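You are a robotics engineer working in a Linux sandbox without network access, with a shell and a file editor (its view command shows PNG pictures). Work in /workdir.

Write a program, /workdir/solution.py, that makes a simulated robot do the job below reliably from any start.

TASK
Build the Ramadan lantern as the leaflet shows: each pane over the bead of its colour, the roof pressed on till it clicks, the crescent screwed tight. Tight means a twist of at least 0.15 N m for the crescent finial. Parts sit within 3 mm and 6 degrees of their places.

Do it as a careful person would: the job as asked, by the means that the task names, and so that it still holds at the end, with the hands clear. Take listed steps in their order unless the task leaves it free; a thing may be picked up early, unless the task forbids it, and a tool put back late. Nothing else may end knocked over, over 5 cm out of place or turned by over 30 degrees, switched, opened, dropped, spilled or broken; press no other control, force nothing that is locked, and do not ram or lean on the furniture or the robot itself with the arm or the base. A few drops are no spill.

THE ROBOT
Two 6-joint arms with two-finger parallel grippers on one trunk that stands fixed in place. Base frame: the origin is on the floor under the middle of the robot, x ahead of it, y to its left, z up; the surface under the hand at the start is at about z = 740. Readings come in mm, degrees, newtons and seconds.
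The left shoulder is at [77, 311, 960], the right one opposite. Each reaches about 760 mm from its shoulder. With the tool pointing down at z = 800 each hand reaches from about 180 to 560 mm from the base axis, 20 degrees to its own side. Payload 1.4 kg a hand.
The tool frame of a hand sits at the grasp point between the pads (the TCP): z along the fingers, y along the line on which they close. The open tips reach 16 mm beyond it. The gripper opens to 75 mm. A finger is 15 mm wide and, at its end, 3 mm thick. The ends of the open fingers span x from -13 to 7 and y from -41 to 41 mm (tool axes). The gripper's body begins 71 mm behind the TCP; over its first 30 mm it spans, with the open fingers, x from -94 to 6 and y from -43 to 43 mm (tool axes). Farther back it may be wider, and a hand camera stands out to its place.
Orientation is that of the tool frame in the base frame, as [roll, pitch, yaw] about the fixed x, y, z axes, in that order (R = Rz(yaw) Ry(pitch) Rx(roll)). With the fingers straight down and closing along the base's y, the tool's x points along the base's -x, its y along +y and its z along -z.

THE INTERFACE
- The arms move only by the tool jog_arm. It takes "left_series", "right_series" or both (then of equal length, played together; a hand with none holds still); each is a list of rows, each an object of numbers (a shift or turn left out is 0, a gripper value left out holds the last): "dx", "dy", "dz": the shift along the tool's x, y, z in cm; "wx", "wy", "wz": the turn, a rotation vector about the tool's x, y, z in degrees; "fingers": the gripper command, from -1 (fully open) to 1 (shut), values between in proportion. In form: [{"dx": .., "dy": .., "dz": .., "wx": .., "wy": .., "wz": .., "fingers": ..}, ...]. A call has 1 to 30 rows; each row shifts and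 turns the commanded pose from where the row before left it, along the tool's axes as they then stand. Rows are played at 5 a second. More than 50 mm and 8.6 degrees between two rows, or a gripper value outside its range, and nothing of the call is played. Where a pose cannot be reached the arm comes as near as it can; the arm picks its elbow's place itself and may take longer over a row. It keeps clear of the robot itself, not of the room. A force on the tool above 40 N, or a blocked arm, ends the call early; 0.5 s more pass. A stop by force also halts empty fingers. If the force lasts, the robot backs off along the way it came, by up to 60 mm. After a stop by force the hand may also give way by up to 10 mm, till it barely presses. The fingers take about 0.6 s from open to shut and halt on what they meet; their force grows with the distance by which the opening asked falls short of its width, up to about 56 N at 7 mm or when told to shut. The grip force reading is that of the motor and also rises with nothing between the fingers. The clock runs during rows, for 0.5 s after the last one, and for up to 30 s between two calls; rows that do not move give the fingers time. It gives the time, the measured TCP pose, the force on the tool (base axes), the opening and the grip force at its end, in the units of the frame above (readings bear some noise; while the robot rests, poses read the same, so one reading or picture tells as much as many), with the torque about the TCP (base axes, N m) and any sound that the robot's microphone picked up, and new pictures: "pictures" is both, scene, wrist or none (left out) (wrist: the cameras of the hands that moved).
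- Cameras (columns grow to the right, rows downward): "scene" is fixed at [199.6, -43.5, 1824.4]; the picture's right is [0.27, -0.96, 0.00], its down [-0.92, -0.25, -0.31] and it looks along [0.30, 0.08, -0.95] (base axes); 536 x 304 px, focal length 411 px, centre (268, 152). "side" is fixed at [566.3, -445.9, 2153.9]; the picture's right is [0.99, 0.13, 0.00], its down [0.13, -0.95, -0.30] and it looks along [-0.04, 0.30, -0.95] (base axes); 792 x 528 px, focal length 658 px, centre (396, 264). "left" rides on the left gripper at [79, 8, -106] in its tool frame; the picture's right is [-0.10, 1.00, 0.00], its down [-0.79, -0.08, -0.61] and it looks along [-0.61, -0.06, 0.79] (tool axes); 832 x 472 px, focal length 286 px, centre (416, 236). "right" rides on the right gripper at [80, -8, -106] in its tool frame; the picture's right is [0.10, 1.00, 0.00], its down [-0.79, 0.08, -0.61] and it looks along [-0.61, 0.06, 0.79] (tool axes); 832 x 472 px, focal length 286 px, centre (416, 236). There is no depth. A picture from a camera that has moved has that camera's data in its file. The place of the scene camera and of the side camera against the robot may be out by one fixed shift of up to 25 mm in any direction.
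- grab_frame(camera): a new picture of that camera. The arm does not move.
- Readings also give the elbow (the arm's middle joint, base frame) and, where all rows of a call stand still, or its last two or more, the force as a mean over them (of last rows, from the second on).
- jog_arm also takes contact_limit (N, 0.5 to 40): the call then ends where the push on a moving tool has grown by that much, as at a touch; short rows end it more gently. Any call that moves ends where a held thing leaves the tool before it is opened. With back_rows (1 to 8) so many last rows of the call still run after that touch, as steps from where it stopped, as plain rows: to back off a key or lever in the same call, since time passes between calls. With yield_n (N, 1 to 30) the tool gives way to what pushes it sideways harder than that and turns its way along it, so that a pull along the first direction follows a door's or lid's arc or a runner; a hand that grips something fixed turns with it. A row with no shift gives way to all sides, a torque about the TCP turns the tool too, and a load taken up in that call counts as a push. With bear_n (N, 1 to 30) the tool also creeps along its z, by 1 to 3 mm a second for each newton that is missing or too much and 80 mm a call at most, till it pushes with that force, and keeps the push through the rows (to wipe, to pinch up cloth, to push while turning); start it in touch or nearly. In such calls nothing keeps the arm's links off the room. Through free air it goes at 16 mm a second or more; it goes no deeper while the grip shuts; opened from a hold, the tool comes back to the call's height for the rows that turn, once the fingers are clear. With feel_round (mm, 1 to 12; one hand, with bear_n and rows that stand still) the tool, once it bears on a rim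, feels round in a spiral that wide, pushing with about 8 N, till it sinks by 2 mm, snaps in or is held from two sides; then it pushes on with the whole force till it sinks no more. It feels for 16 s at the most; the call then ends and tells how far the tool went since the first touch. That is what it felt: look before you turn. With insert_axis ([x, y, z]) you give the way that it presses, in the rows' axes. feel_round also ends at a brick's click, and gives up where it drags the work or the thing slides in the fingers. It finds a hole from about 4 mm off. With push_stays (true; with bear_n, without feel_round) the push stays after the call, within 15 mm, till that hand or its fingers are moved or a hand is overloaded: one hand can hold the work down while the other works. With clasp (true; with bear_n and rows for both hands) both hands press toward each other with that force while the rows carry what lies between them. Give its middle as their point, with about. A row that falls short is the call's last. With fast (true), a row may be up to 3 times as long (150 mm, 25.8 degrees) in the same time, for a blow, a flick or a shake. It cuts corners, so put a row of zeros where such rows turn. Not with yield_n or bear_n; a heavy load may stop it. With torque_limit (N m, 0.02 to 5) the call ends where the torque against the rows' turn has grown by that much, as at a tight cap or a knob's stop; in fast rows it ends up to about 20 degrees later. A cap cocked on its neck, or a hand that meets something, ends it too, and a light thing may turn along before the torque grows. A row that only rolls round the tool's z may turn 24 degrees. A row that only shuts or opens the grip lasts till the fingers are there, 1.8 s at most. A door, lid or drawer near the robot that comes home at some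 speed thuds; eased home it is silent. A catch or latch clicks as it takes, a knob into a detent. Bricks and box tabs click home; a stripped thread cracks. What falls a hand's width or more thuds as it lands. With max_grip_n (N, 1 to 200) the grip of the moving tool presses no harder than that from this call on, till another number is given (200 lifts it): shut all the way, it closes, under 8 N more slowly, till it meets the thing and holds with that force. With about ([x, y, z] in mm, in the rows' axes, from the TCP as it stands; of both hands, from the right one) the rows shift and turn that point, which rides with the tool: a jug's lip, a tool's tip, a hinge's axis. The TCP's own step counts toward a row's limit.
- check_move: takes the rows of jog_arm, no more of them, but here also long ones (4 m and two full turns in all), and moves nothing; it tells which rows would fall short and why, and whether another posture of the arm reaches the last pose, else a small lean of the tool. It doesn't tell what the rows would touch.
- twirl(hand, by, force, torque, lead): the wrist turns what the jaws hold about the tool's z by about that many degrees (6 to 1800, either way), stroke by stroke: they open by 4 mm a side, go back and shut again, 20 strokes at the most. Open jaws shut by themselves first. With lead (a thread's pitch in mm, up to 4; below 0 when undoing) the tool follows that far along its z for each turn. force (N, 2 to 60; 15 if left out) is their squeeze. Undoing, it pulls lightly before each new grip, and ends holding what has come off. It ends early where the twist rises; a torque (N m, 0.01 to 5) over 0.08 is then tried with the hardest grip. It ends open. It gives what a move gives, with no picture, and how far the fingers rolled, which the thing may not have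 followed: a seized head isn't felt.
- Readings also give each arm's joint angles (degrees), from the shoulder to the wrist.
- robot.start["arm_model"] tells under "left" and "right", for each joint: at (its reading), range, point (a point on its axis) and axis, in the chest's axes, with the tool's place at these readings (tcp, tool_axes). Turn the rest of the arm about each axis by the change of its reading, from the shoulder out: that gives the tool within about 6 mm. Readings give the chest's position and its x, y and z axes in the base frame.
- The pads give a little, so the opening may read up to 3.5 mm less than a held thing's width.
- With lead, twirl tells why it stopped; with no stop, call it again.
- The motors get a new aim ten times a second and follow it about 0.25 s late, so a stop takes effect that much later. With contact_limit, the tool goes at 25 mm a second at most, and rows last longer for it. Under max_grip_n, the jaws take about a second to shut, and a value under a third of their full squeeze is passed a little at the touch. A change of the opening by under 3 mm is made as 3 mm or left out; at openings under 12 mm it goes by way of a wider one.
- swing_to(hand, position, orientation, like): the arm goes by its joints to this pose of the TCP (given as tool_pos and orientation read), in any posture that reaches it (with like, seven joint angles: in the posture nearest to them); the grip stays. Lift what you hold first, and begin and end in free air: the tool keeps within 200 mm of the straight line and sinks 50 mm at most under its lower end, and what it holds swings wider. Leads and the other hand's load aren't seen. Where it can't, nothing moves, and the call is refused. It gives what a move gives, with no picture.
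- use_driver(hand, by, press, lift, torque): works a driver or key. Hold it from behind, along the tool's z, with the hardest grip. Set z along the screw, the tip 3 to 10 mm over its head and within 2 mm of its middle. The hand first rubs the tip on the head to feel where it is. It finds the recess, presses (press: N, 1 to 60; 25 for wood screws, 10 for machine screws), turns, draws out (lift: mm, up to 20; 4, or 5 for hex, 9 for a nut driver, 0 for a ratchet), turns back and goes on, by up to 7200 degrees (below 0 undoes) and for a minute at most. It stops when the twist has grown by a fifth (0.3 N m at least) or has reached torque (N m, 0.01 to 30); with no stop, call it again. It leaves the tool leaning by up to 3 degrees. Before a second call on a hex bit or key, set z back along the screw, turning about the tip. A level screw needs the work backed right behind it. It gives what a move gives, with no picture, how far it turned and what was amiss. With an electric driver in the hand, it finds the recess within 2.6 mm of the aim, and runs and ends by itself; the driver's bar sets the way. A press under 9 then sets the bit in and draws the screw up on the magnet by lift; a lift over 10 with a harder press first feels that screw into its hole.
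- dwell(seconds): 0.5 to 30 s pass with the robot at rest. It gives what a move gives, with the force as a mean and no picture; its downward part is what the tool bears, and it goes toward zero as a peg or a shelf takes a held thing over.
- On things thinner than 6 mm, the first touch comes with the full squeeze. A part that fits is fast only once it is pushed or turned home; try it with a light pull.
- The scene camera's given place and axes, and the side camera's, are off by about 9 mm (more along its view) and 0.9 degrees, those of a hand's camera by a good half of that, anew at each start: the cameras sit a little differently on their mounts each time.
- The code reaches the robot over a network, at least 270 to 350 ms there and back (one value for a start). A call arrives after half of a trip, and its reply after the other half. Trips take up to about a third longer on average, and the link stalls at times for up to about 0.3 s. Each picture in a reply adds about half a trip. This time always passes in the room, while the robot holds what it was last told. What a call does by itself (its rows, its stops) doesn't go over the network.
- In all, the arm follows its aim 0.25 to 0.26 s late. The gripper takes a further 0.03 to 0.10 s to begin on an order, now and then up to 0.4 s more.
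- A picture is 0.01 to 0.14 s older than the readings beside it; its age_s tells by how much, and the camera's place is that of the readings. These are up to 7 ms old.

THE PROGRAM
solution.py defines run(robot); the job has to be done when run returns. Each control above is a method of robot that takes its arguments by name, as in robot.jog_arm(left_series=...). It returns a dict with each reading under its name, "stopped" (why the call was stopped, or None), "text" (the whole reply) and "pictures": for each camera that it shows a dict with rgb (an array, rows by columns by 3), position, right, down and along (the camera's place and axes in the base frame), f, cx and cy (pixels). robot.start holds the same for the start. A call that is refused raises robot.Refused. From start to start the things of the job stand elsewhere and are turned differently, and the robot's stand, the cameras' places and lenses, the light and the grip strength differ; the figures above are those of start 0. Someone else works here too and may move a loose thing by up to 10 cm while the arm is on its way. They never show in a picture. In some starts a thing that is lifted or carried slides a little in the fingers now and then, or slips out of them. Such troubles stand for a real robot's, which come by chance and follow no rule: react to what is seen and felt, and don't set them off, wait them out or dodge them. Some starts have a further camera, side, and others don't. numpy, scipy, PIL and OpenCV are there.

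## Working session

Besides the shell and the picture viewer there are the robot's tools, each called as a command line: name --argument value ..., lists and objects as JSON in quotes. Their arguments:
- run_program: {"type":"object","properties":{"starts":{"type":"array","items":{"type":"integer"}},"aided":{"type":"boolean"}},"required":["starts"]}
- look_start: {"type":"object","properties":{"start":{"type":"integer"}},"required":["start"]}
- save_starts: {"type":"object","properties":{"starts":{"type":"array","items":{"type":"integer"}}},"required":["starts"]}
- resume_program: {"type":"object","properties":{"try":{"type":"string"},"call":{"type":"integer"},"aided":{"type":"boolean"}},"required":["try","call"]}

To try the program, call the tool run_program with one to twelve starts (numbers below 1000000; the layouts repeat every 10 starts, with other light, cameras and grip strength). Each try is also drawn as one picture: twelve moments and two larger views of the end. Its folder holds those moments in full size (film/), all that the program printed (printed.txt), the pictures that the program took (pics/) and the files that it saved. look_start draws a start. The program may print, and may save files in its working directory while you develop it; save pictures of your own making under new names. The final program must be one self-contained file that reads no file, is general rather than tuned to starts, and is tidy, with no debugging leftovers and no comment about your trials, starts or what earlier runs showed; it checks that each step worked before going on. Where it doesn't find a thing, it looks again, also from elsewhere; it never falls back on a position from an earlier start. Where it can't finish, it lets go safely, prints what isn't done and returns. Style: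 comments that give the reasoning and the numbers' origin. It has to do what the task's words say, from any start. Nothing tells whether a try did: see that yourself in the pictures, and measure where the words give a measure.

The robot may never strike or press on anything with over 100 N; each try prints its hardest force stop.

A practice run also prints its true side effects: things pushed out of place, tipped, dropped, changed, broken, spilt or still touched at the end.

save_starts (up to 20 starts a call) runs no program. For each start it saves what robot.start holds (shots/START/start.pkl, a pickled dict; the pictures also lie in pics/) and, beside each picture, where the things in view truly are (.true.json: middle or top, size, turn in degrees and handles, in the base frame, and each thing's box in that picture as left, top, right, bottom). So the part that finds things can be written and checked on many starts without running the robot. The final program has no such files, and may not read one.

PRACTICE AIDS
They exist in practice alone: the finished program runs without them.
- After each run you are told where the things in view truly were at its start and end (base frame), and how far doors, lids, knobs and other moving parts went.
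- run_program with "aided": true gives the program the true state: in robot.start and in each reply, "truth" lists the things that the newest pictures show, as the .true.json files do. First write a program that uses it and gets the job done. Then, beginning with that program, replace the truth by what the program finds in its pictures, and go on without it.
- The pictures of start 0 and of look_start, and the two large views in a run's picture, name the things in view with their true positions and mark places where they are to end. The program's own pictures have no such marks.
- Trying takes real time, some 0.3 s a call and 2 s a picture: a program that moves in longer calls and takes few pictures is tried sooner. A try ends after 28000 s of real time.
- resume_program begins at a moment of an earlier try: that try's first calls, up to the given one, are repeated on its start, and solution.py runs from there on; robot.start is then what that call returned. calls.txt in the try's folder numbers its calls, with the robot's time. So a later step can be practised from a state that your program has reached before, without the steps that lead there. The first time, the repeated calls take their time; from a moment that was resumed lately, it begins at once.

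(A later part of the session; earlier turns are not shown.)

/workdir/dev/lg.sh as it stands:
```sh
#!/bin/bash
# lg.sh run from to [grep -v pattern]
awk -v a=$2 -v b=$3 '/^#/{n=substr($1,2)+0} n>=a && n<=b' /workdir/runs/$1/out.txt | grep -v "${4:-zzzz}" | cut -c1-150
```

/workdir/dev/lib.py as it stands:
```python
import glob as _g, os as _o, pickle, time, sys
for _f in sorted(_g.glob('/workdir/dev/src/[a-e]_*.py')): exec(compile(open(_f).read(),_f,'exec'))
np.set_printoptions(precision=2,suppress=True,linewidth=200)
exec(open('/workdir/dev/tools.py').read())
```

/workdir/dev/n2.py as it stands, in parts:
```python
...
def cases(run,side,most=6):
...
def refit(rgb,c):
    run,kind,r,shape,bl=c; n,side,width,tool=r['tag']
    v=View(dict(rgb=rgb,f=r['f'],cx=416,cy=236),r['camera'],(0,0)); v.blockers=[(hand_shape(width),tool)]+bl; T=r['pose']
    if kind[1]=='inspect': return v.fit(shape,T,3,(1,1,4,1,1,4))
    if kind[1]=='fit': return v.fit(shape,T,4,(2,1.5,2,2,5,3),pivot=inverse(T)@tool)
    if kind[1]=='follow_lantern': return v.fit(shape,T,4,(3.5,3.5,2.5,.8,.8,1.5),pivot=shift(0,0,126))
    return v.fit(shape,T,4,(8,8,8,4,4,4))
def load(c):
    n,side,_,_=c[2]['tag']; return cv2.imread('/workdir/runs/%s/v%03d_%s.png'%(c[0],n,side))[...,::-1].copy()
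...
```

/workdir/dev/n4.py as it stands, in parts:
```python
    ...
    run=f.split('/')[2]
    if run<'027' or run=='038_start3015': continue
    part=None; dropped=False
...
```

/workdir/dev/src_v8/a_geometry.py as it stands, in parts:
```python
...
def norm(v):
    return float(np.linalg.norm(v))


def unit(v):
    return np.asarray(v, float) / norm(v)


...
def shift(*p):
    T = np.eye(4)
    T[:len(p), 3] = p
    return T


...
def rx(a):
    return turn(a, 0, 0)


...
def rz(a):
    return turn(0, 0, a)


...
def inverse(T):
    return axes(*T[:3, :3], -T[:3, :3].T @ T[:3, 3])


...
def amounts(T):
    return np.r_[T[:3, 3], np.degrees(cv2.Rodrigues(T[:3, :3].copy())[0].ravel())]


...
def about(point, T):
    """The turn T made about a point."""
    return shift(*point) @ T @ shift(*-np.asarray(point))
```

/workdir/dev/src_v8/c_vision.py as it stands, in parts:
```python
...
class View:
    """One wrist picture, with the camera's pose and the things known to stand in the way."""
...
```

```bash
cd /workdir/dev; cat > n5.py <<'E'
from n2 import *
import lib,sys
def unsharp(x,k,s): return x+k*(x-cv2.GaussianBlur(x,(0,0),s))
i0=View.__init__; MODE=[None]
def init(v,picture,camera,cast=(0,0)):
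    m=MODE[0]
    if m and m[0]=='lin': picture=dict(picture,rgb=np.clip(unsharp(picture['rgb'].astype(np.float32),*m[1:]),0,255))
    i0(v,picture,camera,cast)
    if m and m[0]=='log': v.tones=unsharp(v.tones,*m[1:])
    if m and m[0]=='gain': v.tones=v.tones*m[1]
View.__init__=init
if sys.argv[1]=='real':
    C=[]
    for run,side in (('038_start3015','left'),('038_start2006','left'),('038_start3010','left'),('033_start146','right'),('038_start2003','right')): C+=[c for c in cases(run,side,4) if c[2]['call']<(350 if '3015' in run else 900) and c[2]['score']>.58]
else: C=pickle.load(open('/tmp/cases.pkl','rb'))[::2]
V=[None,('gain',1.4),('lin',2,1.),('log',2,1.),('log',1.2,1.5)] if sys.argv[1]=='real' else [None]
res={}; rng=np.random.default_rng(0)
for c in C:
    rgb=load(c); a=None; T=c[2]['pose']; wrong=(c[0],c[1],dict(c[2],pose=shift(*(unit([*rng.normal(0,1,2),0])*30))@T@about(c[3].middle,rz(25)@rx(10))),*c[3:])
    for m in V:
        MODE[0]=m; b=refit(rgb,c); a=a or b; w=refit(rgb,wrong)
        if b.pose is None: continue
        e=amounts(inverse(a.pose)@b.pose); res.setdefault(c[1],{}).setdefault(m,[]).append((b.score,w.score,norm(e[:2]),e[2]))
print(V)
for kind in sorted(res):
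    print('%-8s %-14s n%2d'%(*kind,len(res[kind][None])),' | '.join('%.2f/%.2f xy%4.2f z%5.2f'%tuple(np.mean(res[kind][k],0)) for k in V))
E
python n5.py real > /tmp/a.txt & python n5.py sharp; wait; cat /tmp/a.txt
```

```text
[None]
candle   <genexpr>      n 7 0.77/0.28 xy0.00 z 0.00
candle   fit            n 9 0.86/0.22 xy0.00 z 0.00
candle   inspect        n 1 0.85/0.25 xy0.00 z 0.00
dome     <genexpr>      n 6 0.94/0.20 xy0.00 z 0.00
dome     fit            n 7 0.93/0.20 xy0.00 z 0.00
dome     inspect        n 2 0.92/0.32 xy0.00 z 0.00
finial   <genexpr>      n 7 0.92/0.24 xy0.00 z 0.00
finial   fit            n 6 0.88/0.25 xy0.00 z 0.00
finial   inspect        n 6 0.90/0.35 xy0.00 z 0.00
frame    find_lantern   n 2 0.88/0.38 xy0.00 z 0.00
frame    follow_lantern n10 0.92/0.25 xy0.00 z 0.00
frame    refit          n15 0.92/0.32 xy0.00 z 0.00
pane     <genexpr>      n 8 0.96/0.23 xy0.00 z 0.00
pane     fit            n 9 0.93/0.14 xy0.00 z 0.00
pane     inspect        n 5 0.90/0.09 xy0.00 z 0.00
roof     <genexpr>      n 6 0.95/0.21 xy0.00 z 0.00
roof     fit            n 9 0.93/0.20 xy0.00 z 0.00
roof     inspect        n 1 0.92/0.32 xy0.00 z 0.00
[None, ('gain', 1.4), ('lin', 2, 1.0), ('log', 2, 1.0), ('log', 1.2, 1.5)]
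candle   <genexpr>      n12 0.81/0.24 xy0.00 z 0.00 | 0.83/0.28 xy0.03 z-0.03 | 0.84/0.36 xy0.26 z 0.41 | 0.84/0.36 xy0.18 z 0.52 | 0.84/0.34 xy0.13 z 0.40
candle   fit            n12 0.72/0.21 xy0.00 z 0.00 | 0.75/0.23 xy0.47 z 0.04 | 0.78/0.29 xy1.25 z-0.21 | 0.79/0.30 xy0.89 z-0.10 | 0.78/0.28 xy0.80 z-0.05
candle   inspect        n 5 0.70/0.22 xy0.00 z 0.00 | 0.74/0.27 xy0.01 z 0.00 | 0.76/0.32 xy0.02 z-0.11 | 0.75/0.32 xy0.03 z-0.10 | 0.75/0.29 xy0.03 z-0.13
dome     <genexpr>      n 8 0.84/0.28 xy0.00 z 0.00 | 0.88/0.35 xy0.18 z-0.05 | 0.89/0.44 xy0.31 z 0.29 | 0.88/0.44 xy0.30 z 0.03 | 0.89/0.42 xy0.33 z 0.07
dome     fit            n 6 0.87/0.22 xy0.00 z 0.00 | 0.89/0.30 xy0.03 z 0.01 | 0.90/0.41 xy0.13 z 0.01 | 0.90/0.40 xy0.10 z-0.06 | 0.90/0.37 xy0.13 z-0.04
dome     inspect        n 2 0.79/0.29 xy0.00 z 0.00 | 0.82/0.35 xy0.04 z 0.02 | 0.85/0.38 xy0.28 z 0.17 | 0.84/0.39 xy0.22 z 0.10 | 0.83/0.38 xy0.19 z 0.07
finial   <genexpr>      n 8 0.80/0.25 xy0.00 z 0.00 | 0.82/0.31 xy0.20 z-0.02 | 0.85/0.42 xy0.55 z-0.38 | 0.84/0.42 xy0.80 z-0.71 | 0.83/0.38 xy0.23 z-0.18
finial   fit            n 7 0.71/0.14 xy0.00 z 0.00 | 0.73/0.19 xy0.10 z 0.06 | 0.78/0.27 xy0.19 z 0.13 | 0.79/0.26 xy0.18 z-0.10 | 0.79/0.25 xy0.17 z-0.09
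finial   inspect        n 4 0.75/0.31 xy0.00 z 0.00 | 0.78/0.38 xy0.03 z 0.00 | 0.80/0.45 xy0.14 z 0.22 | 0.78/0.45 xy0.13 z 0.15 | 0.78/0.41 xy0.11 z 0.16
frame    find_lantern   n20 0.69/0.30 xy0.00 z 0.00 | 0.72/0.34 xy0.04 z-0.02 | 0.77/0.44 xy0.26 z-0.10 | 0.75/0.44 xy0.49 z-0.48 | 0.74/0.41 xy0.36 z-0.30
frame    follow_lantern n20 0.72/0.24 xy0.00 z 0.00 | 0.75/0.29 xy0.03 z-0.01 | 0.80/0.39 xy0.21 z-0.17 | 0.78/0.39 xy0.22 z-0.24 | 0.78/0.36 xy0.20 z-0.14
frame    refit          n20 0.69/0.29 xy0.00 z 0.00 | 0.72/0.33 xy0.03 z 0.01 | 0.78/0.43 xy0.23 z-0.15 | 0.76/0.43 xy0.44 z-0.42 | 0.75/0.40 xy0.34 z-0.26
pane     <genexpr>      n 8 0.90/0.22 xy0.00 z 0.00 | 0.93/0.24 xy0.08 z-0.03 | 0.92/0.28 xy0.31 z-0.12 | 0.93/0.27 xy0.45 z-0.37 | 0.93/0.27 xy0.28 z-0.24
pane     fit            n11 0.79/0.14 xy0.00 z 0.00 | 0.83/0.18 xy0.64 z-0.28 | 0.85/0.23 xy0.96 z-0.50 | 0.85/0.24 xy1.15 z-0.63 | 0.85/0.22 xy1.10 z-0.59
pane     inspect        n 6 0.81/0.11 xy0.00 z 0.00 | 0.82/0.14 xy0.01 z-0.00 | 0.89/0.20 xy0.05 z-0.14 | 0.87/0.19 xy0.05 z 0.13 | 0.84/0.17 xy0.06 z 0.06
roof     <genexpr>      n12 0.79/0.23 xy0.00 z 0.00 | 0.83/0.30 xy0.17 z 0.06 | 0.86/0.40 xy0.70 z 0.25 | 0.87/0.41 xy0.65 z 0.22 | 0.87/0.37 xy0.76 z 0.37
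roof     fit            n 8 0.85/0.21 xy0.00 z 0.00 | 0.88/0.27 xy0.01 z-0.01 | 0.91/0.38 xy0.03 z-0.04 | 0.90/0.38 xy0.07 z-0.08 | 0.90/0.35 xy0.05 z-0.06
roof     inspect        n 2 0.77/0.24 xy0.00 z 0.00 | 0.82/0.28 xy0.02 z-0.00 | 0.83/0.38 xy0.10 z 0.08 | 0.83/0.38 xy0.11 z 0.02 | 0.83/0.34 xy0.03 z 0.03
```

```bash
cd /workdir/dev; sed -i "s/run<'027'/run<'036'/" n4.py; python n4.py | grep "grip"; grep -h -B3 "grip" ../runs/038_start16*/out.txt | grep "short\|grip" | awk '{printf "%s ", $0; if($2=="grip")print ""}' | cut -c1-80 | head -40; ./lg.sh 038_start3011 285 350 | grep -v "lantern\|errors" | cut -c1-150 | head -60
```

```text
candle  grip x      n  18 [-0.95 -0.91 -0.78 -0.17  0.51  1.48  1.97] 038_start162 038_start3012
candle  grip z      n  18 [-0.89 -0.86 -0.63 -0.21  0.24  0.49  0.5 ] 038_start162 038_start167
dome    grip x      n  17 [-2.83 -2.28 -0.89  0.02  0.73  1.18  1.36] 038_start160 038_start3012
dome    grip z      n  17 [-1.22 -1.14 -0.73  0.52  1.75  2.45  2.72] 038_start3010 038_start162
finial  grip x      n  17 [-1.74 -1.71 -1.19  0.74  8.67 10.45 11.05] 036_start3001 036_start4006
finial  grip z      n  17 [ 2.72  2.89  3.88  6.71 10.73 12.41 13.08] 036_start3001 036_start3000
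pane    grip x      n 124 [-20.91  -2.94  -1.91  -0.12   1.42   7.42  27.91] 038_start2006 038_start3012
pane    grip z      n 124 [-18.21  -2.8   -1.49   0.03  17.76  18.45  24.29] 038_start2006 036_start3004
roof    grip x      n  23 [-2.29 -2.13 -1.64 -0.29  1.3   2.56  2.83] 038_start162 038_start3011
roof    grip z      n  23 [-2.16 -1.88 -0.95 -0.26  0.64  0.81  0.91] 036_start3001 036_start3007
#43 short -0.43 False #44 grip 19.2 [-0.74 -0.02 -0.21] 
#81 short 0.28 False #82 grip 51.3 [-0.53  0.59  0.31] 
#108 short 0.14 False #109 grip 51.3 [0.02 0.02 0.14] 
#140 short -1.47 False #141 grip 51.5 [-1.48 -0.16 -0.96] 
#170 short 0.36 False #171 grip 51.3 [ 1.52  0.18 -0.28] 
#199 short 0.61 False #200 grip 51.3 [0.54 0.01 0.49] 
#229 short -0.53 False #230 grip 51.3 [ 0.41 -0.65 -0.7 ] 
#258 short 0.23 False #259 grip 46.5 [-0.84 -0.16  0.44] 
#300 short -0.39 True #301 grip 54.0 [-2.83  0.36  1.04] 
#342 short 8.79 True #343 grip 23.9 [ 1.34 -2.21 10.99] 
#38 short -1.14 False #39 grip 19.2 [-0.95  0.83 -0.89] 
#85 short 0.47 False #86 grip 51.5 [-1.35 -0.72  0.76] 
#125 short 0.62 False #126 grip 51.2 [0.23 0.35 0.58] 
#157 short -0.92 False #158 grip 51.2 [-1.45  0.19 -0.37] 
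#190 short -0.28 False #191 grip 51.2 [-2.77  0.23  0.93] 
#217 short -0.24 False #218 grip 51.2 [-0.09 -0.33 -0.23] 
#250 short 0.38 False #251 grip 51.2 [ 0.17 -0.16  0.34] 
#291 short -1.07 False #292 grip 46.7 [-2.29 -0.32 -0.57] 
#336 short 1.09 False #337 grip 55.0 [ 0.39 -0.12  2.72] 
#371 short -1.65 True #372 grip 24.3 [-0.29 -0.97  6.35] 
#38 short 0.41 False #39 grip 19.2 [-0.22 -0.21  0.5 ] 
#74 short -0.45 False #75 grip 51.3 [ 0.05  0.23 -0.47] 
#100 short 0.01 False #101 grip 51.3 [-1.43  0.09  0.64] 
#134 short 0.09 False #135 grip 51.3 [0.09 0.2  0.06] 
#169 short 0.49 False #170 grip 51.5 [-1.2  -0.2   0.94] 
#198 short -1.27 False #199 grip 51.5 [-2.43 -0.72 -0.95] 
#228 short -1.05 False #229 grip 51.3 [-2.91  1.17 -0.36] 
#270 short 0.74 False #271 grip 46.7 [ 0.85 -0.81  0.56] 
#315 short -0.79 True #316 grip 55.1 [ 0.21 -0.78 -0.98] 
#334 short -0.39 True #335 grip 55.5 [ 0.08  0.6  -0.49] 
#370 short -0.87 True #371 grip 24.1 [ 1.14 -0.68  4.49] 
#287 handover 40.5 [370.0 75.5 935.8 | yaw 0.0 tilt 30.0]
#287 NEAR -44.12 23 inf -38.16
#288 plan 31.84 175.0 [ 0.  0. 84.] [-116.58  392.39   43.35  -42.27  -12.    -80.16]
#289 spot blue pane 0.0 100 [384.6 77.6 930.7 | yaw 1.2 tilt 32.4]
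blue pane: it is no longer where it was; trying again
#294 held 0.85 119 True [-0.3  -0.17  1.9  -0.77  0.58 -0.42]
#294 turn -89.6 0
#294 turn -89.6 1
#297 handover 41.29 [370.0 -4.5 935.8 | yaw 0.0 tilt 30.0]
#297 NEAR -44.7 22 inf -36.0
#298 plan -24.79 175.0 [ 0.  0. 96.] [-120.31  308.54   44.3   -41.93  -11.97  -80.16]
#299 spot blue pane 0.25 128 [386.4 -2.4 931.9 | yaw 0.1 tilt 31.8]
blue pane: it is no longer where it was; trying again
#304 held 0.84 119 True [-0.29 -0.16  1.81 -0.68  0.82 -0.39]
#304 turn -88.69 0
#304 turn -88.69 1
#307 handover 33.35 [370.0 -4.5 935.8 | yaw 0.0 tilt 30.0]
#307 NEAR -44.87 22 inf -36.17
#308 plan -39.17 175.0 [ 0.  0. 96.] [-119.36  308.76   44.5   -41.43  -12.02  -80.47]
#309 spot blue pane 0.0 100 [385.7 -1.5 929.2 | yaw 0.0 tilt 30.7]
blue pane: it is no longer where it was; trying again
#314 held 0.85 119 True [-0.33 -0.15  1.84 -0.74  0.96 -0.38]
#314 turn -89.02 0
#314 turn -89.02 1
#317 handover 26.43 [370.0 75.5 935.8 | yaw 0.0 tilt 30.0]
#317 NEAR -45.0 23 inf -36.36
#318 plan 17.53 175.0 [ 0.  0. 84.] [-119.12  395.47   43.91  -41.69  -12.01  -80.42]
#319 spot blue pane 0.12 128 [385.3 79.2 931.5 | yaw 0.0 tilt 31.2]
blue pane: it is no longer where it was; trying again
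#325 held 0.85 119 True [-0.36 -0.16  1.9  -0.67  1.06 -0.35]
#325 turn -89.63 0
#325 turn -89.63 1
#328 handover 11.48 [370.0 75.5 935.8 | yaw 0.0 tilt 30.0]
#328 NEAR -45.33 23 inf -36.97
#329 plan 3.05 175.0 [ 0.  0. 84.] [-120.88  394.58   44.22  -41.61  -12.22  -80.27]
#331 spot blue pane 0.12 100 [385.5 79.7 931.4 | yaw 0.4 tilt 31.3]
blue pane: it is no longer where it was; trying again
#336 held 0.84 119 True [-0.31 -0.15  1.75 -0.75  1.25 -0.38]
#336 turn -88.14 0
#336 turn -88.14 1
#339 handover 33.86 [370.0 -4.5 935.8 | yaw 0.0 tilt 30.0]
#339 NEAR -45.66 22 inf -35.76
#340 plan -39.12 175.0 [ 0.  0. 70.] [-116.93  323.     43.67  -41.8   -11.9   -80.5 ]
#341 spot blue pane 0.85 100 [385.5 -0.6 930.8 | yaw -0.0 tilt 30.8]
#341 plan -31.42 175.0 [ 0.  0. 84.] [ 4.06  0.82 -2.86  0.21 -0.63  0.17]
#342 spot blue pane 0.9 128 [387.6 -1.4 931.0 | yaw -0.5 tilt 31.2]
#342 plan -30.37 175.0 [ 0.  0. 84.] [ 0.94 -0.87 -0.67  0.24 -0.42  0.51]
#348 short -0.92 False
#349 grip 51.4 [ -1.27  -0.88 -12.82]
```

```bash
cd /workdir/dev; python - <<'E'
import cv2,numpy as np
ims=[cv2.imread('../runs/%s'%f) for f in ('038_start3011/v289_right.png','038_start3011/v341_right.png')]
import glob
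for r,lo in (('038_start3010',152),('038_start3012',142)):
    f=[x for x in sorted(glob.glob('../runs/%s/v*_right.png'%r)) if int(x.split('/v')[-1][:3])>=lo][0]; print(f); ims.append(cv2.imread(f))
cv2.imwrite('../pics/m.png',np.vstack([np.hstack(ims[:2]),np.hstack(ims[2:])]))
E
for r in 3010 3012; do grep -A6 "handover" ../runs/038_start$r/out.txt | grep "spot\|plan" | cut -c1-110 | head -14; done
```

```text
../runs/038_start3010/v152_right.png
../runs/038_start3012/v142_right.png
#151 plan 33.71 175.0 [ 0.  0. 84.] [-112.24  396.82   40.29  -41.57  -12.27  -80.67]
#152 spot red pane 0.0 100 [383.8 75.2 940.6 | yaw -0.2 tilt 34.3]
#162 plan -17.72 175.0 [ 0.  0. 96.] [-117.43  313.65   42.75  -41.45  -12.41  -80.96]
#163 spot red pane 0.0 92 [383.9 9.6 933.5 | yaw 1.3 tilt 32.4]
#173 plan 30.32 175.0 [ 0.  0. 70.] [-118.96  407.92   42.84  -41.48  -12.45  -80.46]
#174 spot red pane 0.2 100 [386.8 85.3 932.1 | yaw 0.0 tilt 31.0]
#184 plan -26.89 165.0 [ 0.  0. 96.] [-115.61  303.3    40.44  -42.18  -12.05  -80.88]
#185 spot red pane 0.0 128 [387.2 7.3 946.4 | yaw -1.8 tilt 49.7]
#195 plan 41.59 165.0 [ 0.  0. 96.] [-116.55  380.37   42.11  -41.64  -12.24  -80.57]
#196 spot red pane 0.0 128 [378.1 93.1 944.7 | yaw -0.8 tilt 51.2]
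#206 plan 31.0 165.0 [ 0.  0. 96.] [-120.03  383.05   43.38  -41.41  -12.31  -80.65]
#207 spot red pane 0.0 128 [379.2 97.2 951.5 | yaw 3.8 tilt 53.7]
#218 plan -21.46 175.0 [ 0.  0. 84.] [-118.72  321.48   43.32  -41.77  -12.16  -80.17]
#219 spot red pane 0.0 99 [382.0 10.6 928.0 | yaw 0.7 tilt 32.0]
#141 plan -15.39 175.0 [ 0.  0. 96.] [-102.64  313.74   37.6   -42.3   -11.96  -79.85]
#142 spot red pane 0.0 95 [369.8 10.1 926.0 | yaw -0.8 tilt 32.4]
#152 plan -15.97 175.0 [ 0.  0. 96.] [-105.15  398.59   37.85  -41.28  -12.48  -80.2 ]
#153 spot red pane 0.0 92 [372.7 91.8 934.0 | yaw 0.0 tilt 30.5]
#162 plan -17.93 165.0 [ 0.  0. 96.] [-102.86  385.95   39.08  -41.85  -12.04  -80.32]
#164 spot red pane 0.0 118 [372.2 105.8 954.5 | yaw -4.6 tilt 54.7]
#174 plan -23.24 160.0 [ 0.  0. 96.] [-102.7   310.37   37.19   -8.65   39.26   91.46]
#175 spot red pane 0.97 115 [368.8 27.5 941.7 | yaw 0.3 tilt 52.5]
#175 plan -23.1 165.0 [ 0.  0. 96.] [   2.97   -1.37    1.73  -10.96    1.86 -178.78]
#177 spot red pane 0.0 120 [366.2 35.8 937.5 | yaw -7.0 tilt 50.3]
#187 plan -22.69 160.0 [ 0.  0. 96.] [-106.45  308.52   38.73   -8.61   38.23   91.62]
#188 spot red pane 0.87 118 [371.8 26.1 943.0 | yaw 0.0 tilt 51.9]
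#188 plan -26.13 160.0 [ 0.  0. 96.] [ 0.74 -0.7   0.43  0.33  2.15  0.42]
#189 spot red pane 0.97 122 [373.3 24.0 944.0 | yaw -0.3 tilt 52.0]
```

View /workdir/pics/m.png

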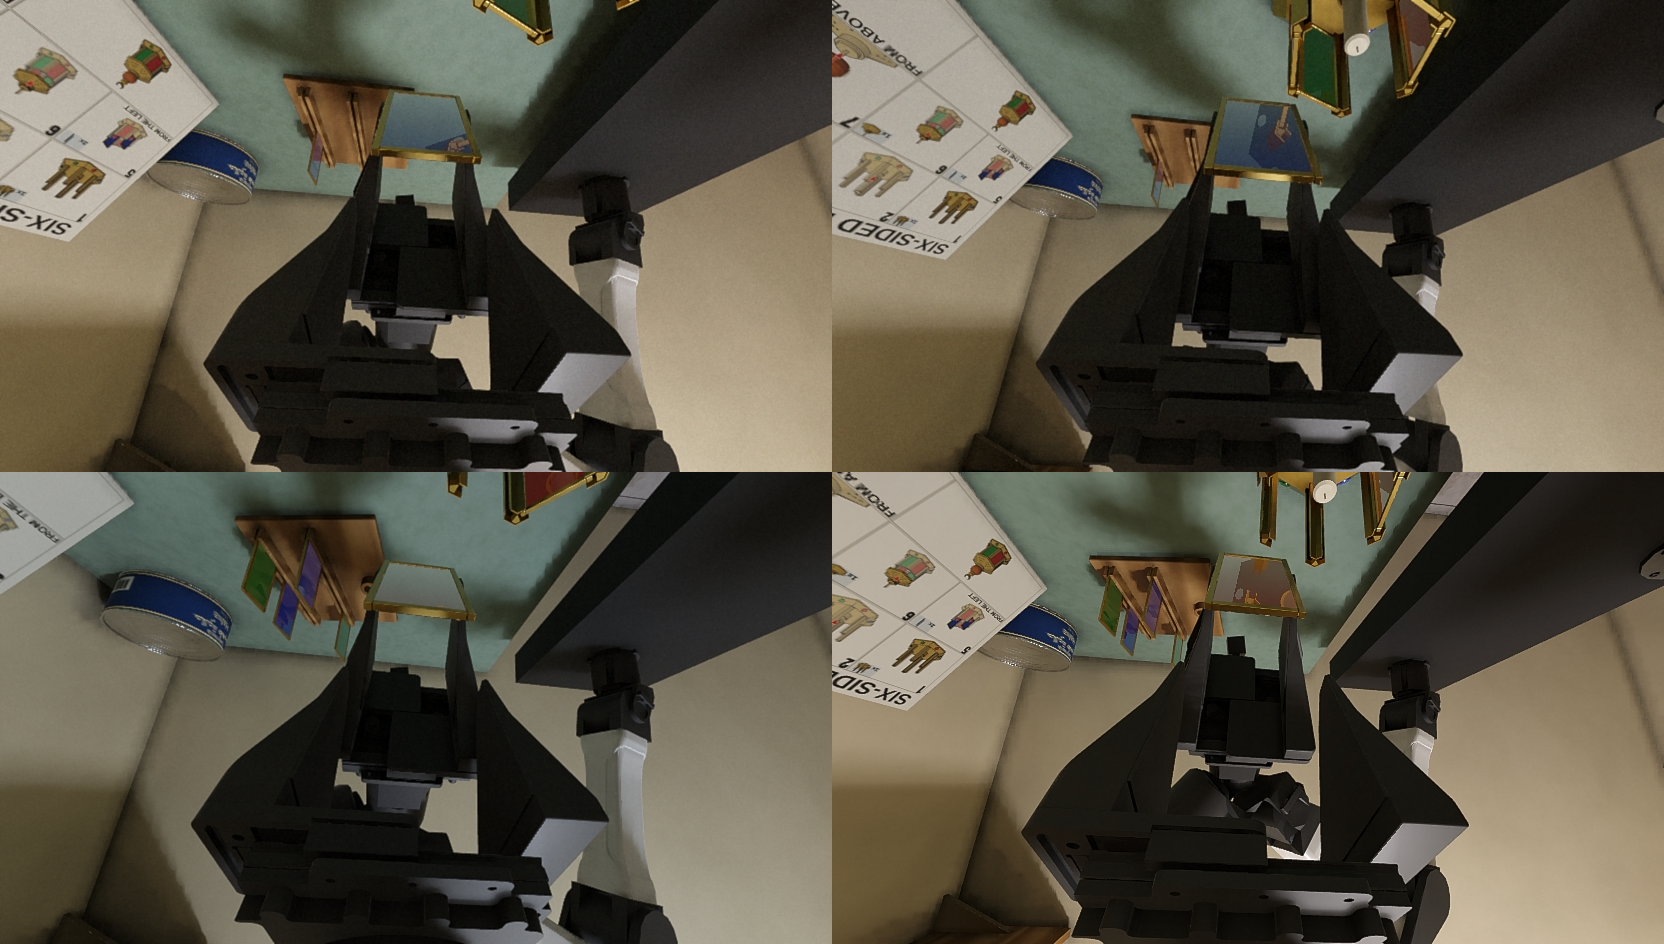

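```bash
cd /workdir/dev; ./lg.sh 038_start2006 236 285 | cut -c1-150 | head -70; ./lg.sh 038_start2006 286 320 | grep -v "errors" | cut -c1-100 | head -40
```

```text
#236 grip 51.3 [1.45 0.61 0.33]
#237 turn 13.21 0
#238 held 0.8 120 True [-0.31 -0.02  0.09 -0.02  0.45 -0.16]
#238 follow 0.64 412 [294.9 23.0 740.9 | yaw -17.6 tilt 0.6]
#238 lantern 0.64 412 [295.1 23.0 741.1 | yaw -17.6 tilt 0.6]
#238 enter 19.21 [  1.34   3.17 123.21   1.3    0.35   0.57]
#239 held 0.78 120 True [-0.46  0.01  0.24  0.    0.54 -0.21]
#239 follow 0.63 408 [296.4 23.9 740.6 | yaw -17.5 tilt 0.3]
#239 lantern 0.64 408 [296.5 23.8 740.9 | yaw -17.5 tilt 0.5]
#239 enter 5.34 [ -0.31   0.63 109.34   0.17   0.07   0.18]
#245 sunk -0.59 [-0.06 -0.89 -9.6 ]
#246 held 0.73 120 True [-0.37  0.05  0.08  0.1   0.53 -0.07]
#246 follow 0.64 388 [296.2 24.4 739.8 | yaw -17.4 tilt 0.3]
#246 lantern 0.64 387 [296.1 24.4 739.6 | yaw -17.5 tilt 0.4]
#246 enter -8.85 [-0.22  0.31 95.15  0.09  2.04 -0.33]
#249 down 0.42 [ 0.33  0.22  0.42 -0.1   0.64  0.03]
#252 lantern 0.72 406 [296.3 23.4 740.3 | yaw -17.7 tilt 0.6]
#252 inspect 0.76 40 (1.0, array([-0.  , -0.74, -0.18, -0.06,  0.02, -0.17]))
#252 took 118.48 10.08 516.5
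#252 STATE 5
#252 ===== blue pane
#253 spot blue pane 0.96 100 [459.0 231.0 749.4 | yaw 86.8 tilt 1.1]
#254 spot blue pane 0.92 100 [455.9 227.8 749.6 | yaw 86.7 tilt 1.9]
#254 plan 62.05 175.0 [ 0.  0. 96.] [-7.81 -3.97  1.77 -1.64  9.57 -6.21]
#255 spot blue pane 0.9 100 [457.5 227.9 750.4 | yaw 86.4 tilt 0.5]
#255 plan 61.89 175.0 [ 0.  0. 96.] [ 1.61 -0.71 -0.1   0.2  -1.24  0.49]
#256 spot blue pane 0.88 100 [457.6 227.6 751.3 | yaw 86.4 tilt 0.6]
#256 plan 62.03 175.0 [ 0.  0. 96.] [-1.47 -1.3   0.09  0.   -0.46  0.19]
#263 short -0.48 False
#264 grip 51.3 [-0.74 -0.08 -0.45]
#265 turn 14.71 0
#266 held 0.59 119 True [0.94 0.4  1.25 0.37 1.52 0.04]
#266 follow 0.78 396 [297.2 24.5 739.3 | yaw -17.4 tilt 0.2]
#266 enter 16.4 [  0.32   5.8  120.4    1.41   0.53   0.05]
#267 held 0.64 120 True [ 0.77  0.2   1.63 -0.06  1.49 -0.55]
#267 follow 0.78 413 [297.3 24.0 739.9 | yaw -17.4 tilt 0.0]
#267 enter 5.85 [  1.12   0.54 109.85   0.26  -0.15   0.67]
#276 sunk 0.28 [ 0.31  1.39 -8.72]
#277 held 0.63 120 True [0.72 0.38 1.51 0.18 1.49 0.04]
#277 follow 0.78 403 [297.5 24.5 739.8 | yaw -17.5 tilt 0.0]
#277 enter -8.41 [-0.38  1.03 95.59  2.78 -0.65  0.22]
#281 down -0.22 [-0.37 -0.3  -0.22  0.88 -0.23 -0.2 ]
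#284 lantern 0.74 443 [297.9 24.8 739.9 | yaw -17.5 tilt 0.2]
#284 inspect 0.81 42 (1.0, array([-0.01,  0.32,  1.95, -0.43, -0.05, -0.77]))
#284 took 110.6 5.57 576.7
#284 STATE 6
#284 ===== blue pane
#285 spot blue pane 0.36 100 [667.4 448.8 754.3 | yaw 61.8 tilt 1.7]
#286 spot blue pane 0.14 54 [687.2 347.5 752.0 | yaw 162.8 tilt 1.6]
#287 spot blue pane 0.35 100 [673.2 345.6 753.3 | yaw 122.5 tilt 1.2]
#288 spot blue pane 0.17 100 [587.1 362.3 751.4 | yaw 158.0 tilt 0.8]
#289 spot blue pane 0.15 45 [605.0 423.1 751.7 | yaw -0.3 tilt 0.6]
#290 spot blue pane 0.38 100 [686.3 439.7 751.6 | yaw 59.1 tilt 1.3]
#291 spot blue pane 0.0 0 
#293 lantern 0.86 402 [308.7 16.1 739.7 | yaw -19.6 tilt 0.2]
#294 spot blue pane 0.0 0 
#295 spot blue pane 0.0 0 
#296 spot blue pane 0.0 0 
#297 spot blue pane 0.0 0 
#298 spot blue pane 0.0 0 
#299 spot blue pane 0.0 0 
#300 spot blue pane 0.0 0 
#302 lantern 0.74 467 [296.6 23.4 739.6 | yaw -17.3 tilt 0.4]
#303 spot blue pane 0.38 100 [668.1 449.4 754.2 | yaw 62.1 tilt 1.5]
#304 spot blue pane 0.34 52 [697.7 402.7 747.8 | yaw -9.4 tilt 40.6]
#305 spot blue pane 0.35 100 [677.3 349.4 751.9 | yaw 124.9 tilt 2.3]
#306 spot blue pane 0.16 100 [585.3 359.5 752.9 | yaw 159.7 tilt 1.8]
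#307 spot blue pane 0.0 0 
#308 spot blue pane 0.38 100 [686.6 439.3 752.1 | yaw 58.9 tilt 1.5]
#309 spot blue pane 0.0 0 
#311 lantern 0.85 400 [309.1 15.9 739.6 | yaw -19.6 tilt 0.1]
#312 spot blue pane 0.0 0 
#313 spot blue pane 0.0 0 
#314 spot blue pane 0.0 0 
#315 spot blue pane 0.0 0 
#316 spot blue pane 0.0 0 
#317 spot blue pane 0.0 0 
#318 spot blue pane 0.0 0 
#318 LOST blue pane it was not found
#319 STATE 7
#319 ===== roof
#320 spot roof 0.94 292 [398.1 -315.4 751.1 | yaw -2.5 tilt 9.1]
```

```bash
cd /workdir/dev; python - <<'E'
import cv2,numpy as np
ims=[cv2.imread('../runs/038_start2006/v%s_left.png'%f) for f in ('253','284','285','288')]
cv2.imwrite('../pics/m.png',np.vstack([np.hstack(ims[:2]),np.hstack(ims[2:])]))
E
./lg.sh 038_start2006 101 235 | grep -v "held\|follow\|lantern\|enter\|errors" | cut -c1-110
```

```text
#101 STATE 1
#101 ===== red pane
#102 spot red pane 0.96 100 [466.2 304.2 746.7 | yaw 87.9 tilt 0.6]
#103 spot red pane 0.97 100 [464.6 303.0 748.1 | yaw 86.7 tilt 0.8]
#103 plan 61.21 165.0 [ 0.  0. 96.] [-7.45 -2.03  1.8   0.44 -0.92  3.97]
#104 spot red pane 0.91 100 [465.2 302.4 749.9 | yaw 86.1 tilt 0.5]
#104 plan 61.08 165.0 [ 0.  0. 96.] [ 2.61  0.47 -0.69  0.61 -0.62  0.71]
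#105 spot red pane 0.94 100 [465.0 304.2 749.4 | yaw 86.9 tilt 0.3]
#105 plan 61.12 165.0 [ 0.  0. 96.] [ 2.33  1.28 -0.66 -0.26  0.75 -0.78]
#111 short -1.75 False
#112 grip 51.3 [-1.15 -0.37 -1.53]
#113 turn 12.58 0
#114 DROP red pane 1 [462.5 304.5 979.5 | yaw 177.1 tilt 168.2]
#115 TEXT heard: thud
red pane: dropped on purpose; trying again
#118 spot red pane 0.74 69 [538.6 378.1 750.9 | yaw 80.2 tilt 0.9]
#119 spot red pane 0.97 100 [542.2 376.9 747.2 | yaw 86.0 tilt 1.2]
#119 neighbours [('green pane', '[532.8 224.3 748.9 | yaw 87.4 tilt 1.1]'), ('red pane', '[522.1 307.8 749.3 |
#119 plan 55.14 165.0 [ 0.  0. 96.] [-12.27  -3.13   2.8    3.01  -0.92  12.83]
#120 spot red pane 0.99 100 [543.8 372.7 748.5 | yaw 85.6 tilt 0.7]
#120 plan 54.27 165.0 [ 0.  0. 96.] [-1.65 -4.9   0.38  0.03 -0.83  0.41]
#121 spot red pane 0.99 100 [544.1 372.6 750.2 | yaw 86.2 tilt 0.2]
#121 plan 55.22 165.0 [ 0.  0. 96.] [-2.27 -0.5   0.54 -0.3  -1.43 -0.66]
#128 short -1.1 False
#129 grip 51.3 [ 0.68 -0.44 -1.29]
#130 turn 13.86 0
#142 sunk 0.67 [-0.74 -0.84 -8.32]
#145 down 0.77 [-1.1  -1.84  0.78  0.46 -0.31  0.4 ]
#148 inspect 0.87 40 (0.53, array([-0.  , -0.55, -1.22,  0.19,  0.06,  0.8 ]))
#148 took 147.13 16.52 305.4
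#148 STATE 2
#148 ===== red pane
#149 spot red pane 0.61 123 [643.1 297.6 736.9 | yaw -92.5 tilt 76.1]
#151 spot red pane 0.27 128 [603.0 305.4 744.7 | yaw -90.3 tilt 74.2]
#152 spot red pane 0.55 128 [470.0 303.1 756.3 | yaw 82.1 tilt 47.4]
#153 spot red pane 0.65 128 [462.7 304.1 767.6 | yaw 88.7 tilt 48.9]
#153 neighbours [('red pane', '[528.7 305.1 745.9 | yaw 91.2 tilt 4.0]'), ('green pane', '[531.4 222.2 747.2 |
#153 plan 37.46 120.0 [ 0.  0. 84.] [-39.27  -3.01   9.08  -2.93   1.75   2.04]
#154 spot red pane 0.65 112 [462.2 303.5 769.9 | yaw 86.6 tilt 47.9]
#154 plan 43.42 130.0 [ 0.  0. 84.] [ 1.53  0.48 -0.28  3.04  9.47  1.98]
#156 spot red pane 0.71 128 [462.3 305.1 770.0 | yaw 87.0 tilt 48.1]
#156 plan 44.85 130.0 [ 0.  0. 70.] [11.07  0.98 -0.4  -0.03  0.25 -0.25]
#158 spot red pane 0.64 128 [462.1 305.6 771.8 | yaw 87.3 tilt 48.5]
#158 plan 44.67 130.0 [ 0.  0. 70.] [-0.81 -0.16  0.02 -0.66 -0.17 -0.19]
#165 short -1.01 False
#166 grip 51.3 [-20.91   0.47 -18.21]
#167 turn 13.22 0
#168 aside 111.68 [-89.9    4.21  20.  ]
#169 aside 104.68 [-79.96 -41.31  20.  ]
#178 sunk -1.09 [ -0.31   0.79 -10.09]
#183 down -0.04 [-0.2  -1.12 -0.04  0.08 -0.34  0.2 ]
#184 TEXT heard: thud
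#186 inspect 0.98 39 (1.0, array([ 0.  , -0.34,  0.82, -0.78, -0.01,  0.07]))
#186 took 152.73 18.01 389.6
#186 STATE 3
#186 ===== green pane
#187 spot green pane 0.93 100 [468.7 382.9 748.5 | yaw 86.0 tilt 1.0]
#188 spot green pane 0.98 100 [469.4 382.1 747.7 | yaw 86.7 tilt 1.0]
#188 plan 62.12 165.0 [ 0.  0. 96.] [-7.96 -0.49  1.87  3.09 -0.94 14.22]
#189 spot green pane 0.94 100 [470.9 378.0 748.5 | yaw 86.5 tilt 0.2]
#189 plan 62.0 165.0 [ 0.  0. 96.] [-0.88 -3.94  0.16  0.8  -1.38  0.13]
#190 spot green pane 0.97 100 [471.3 378.2 748.9 | yaw 86.1 tilt 0.2]
#190 plan 62.07 165.0 [ 0.  0. 96.] [-0.75  0.04  0.2   0.14  0.07  0.55]
#197 short -0.35 False
#198 grip 51.3 [-1.51 -0.2   0.01]
#199 turn 13.2 0
#213 sunk -2.09 [  0.92   0.03 -11.09]
#217 down 0.33 [-1.2  -1.99  0.33 -0.13  0.34  0.06]
#220 inspect 0.88 40 (1.0, array([-0.  , -0.73,  0.07, -0.04,  0.01, -1.01]))
#220 took 105.65 6.85 452.6
#220 STATE 4
#220 ===== green pane
#221 spot green pane 0.94 100 [536.6 225.4 745.8 | yaw 89.8 tilt 1.4]
#222 spot green pane 0.99 100 [532.6 220.3 747.7 | yaw 86.2 tilt 0.2]
#222 plan 61.42 170.0 [ 0.  0. 96.] [-2.21 -6.35  0.53 -1.17  3.93 -5.  ]
#224 spot green pane 0.98 100 [531.8 221.4 748.0 | yaw 86.6 tilt 0.7]
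#224 plan 61.36 170.0 [ 0.  0. 96.] [ 3.04  0.91 -0.59 -0.27  1.67 -0.34]
#225 spot green pane 0.99 100 [533.2 222.5 749.9 | yaw 86.5 tilt 0.4]
#225 plan 61.34 170.0 [ 0.  0. 96.] [-0.24  0.02  0.04  0.25 -1.04  0.19]
#235 short 0.55 False
```

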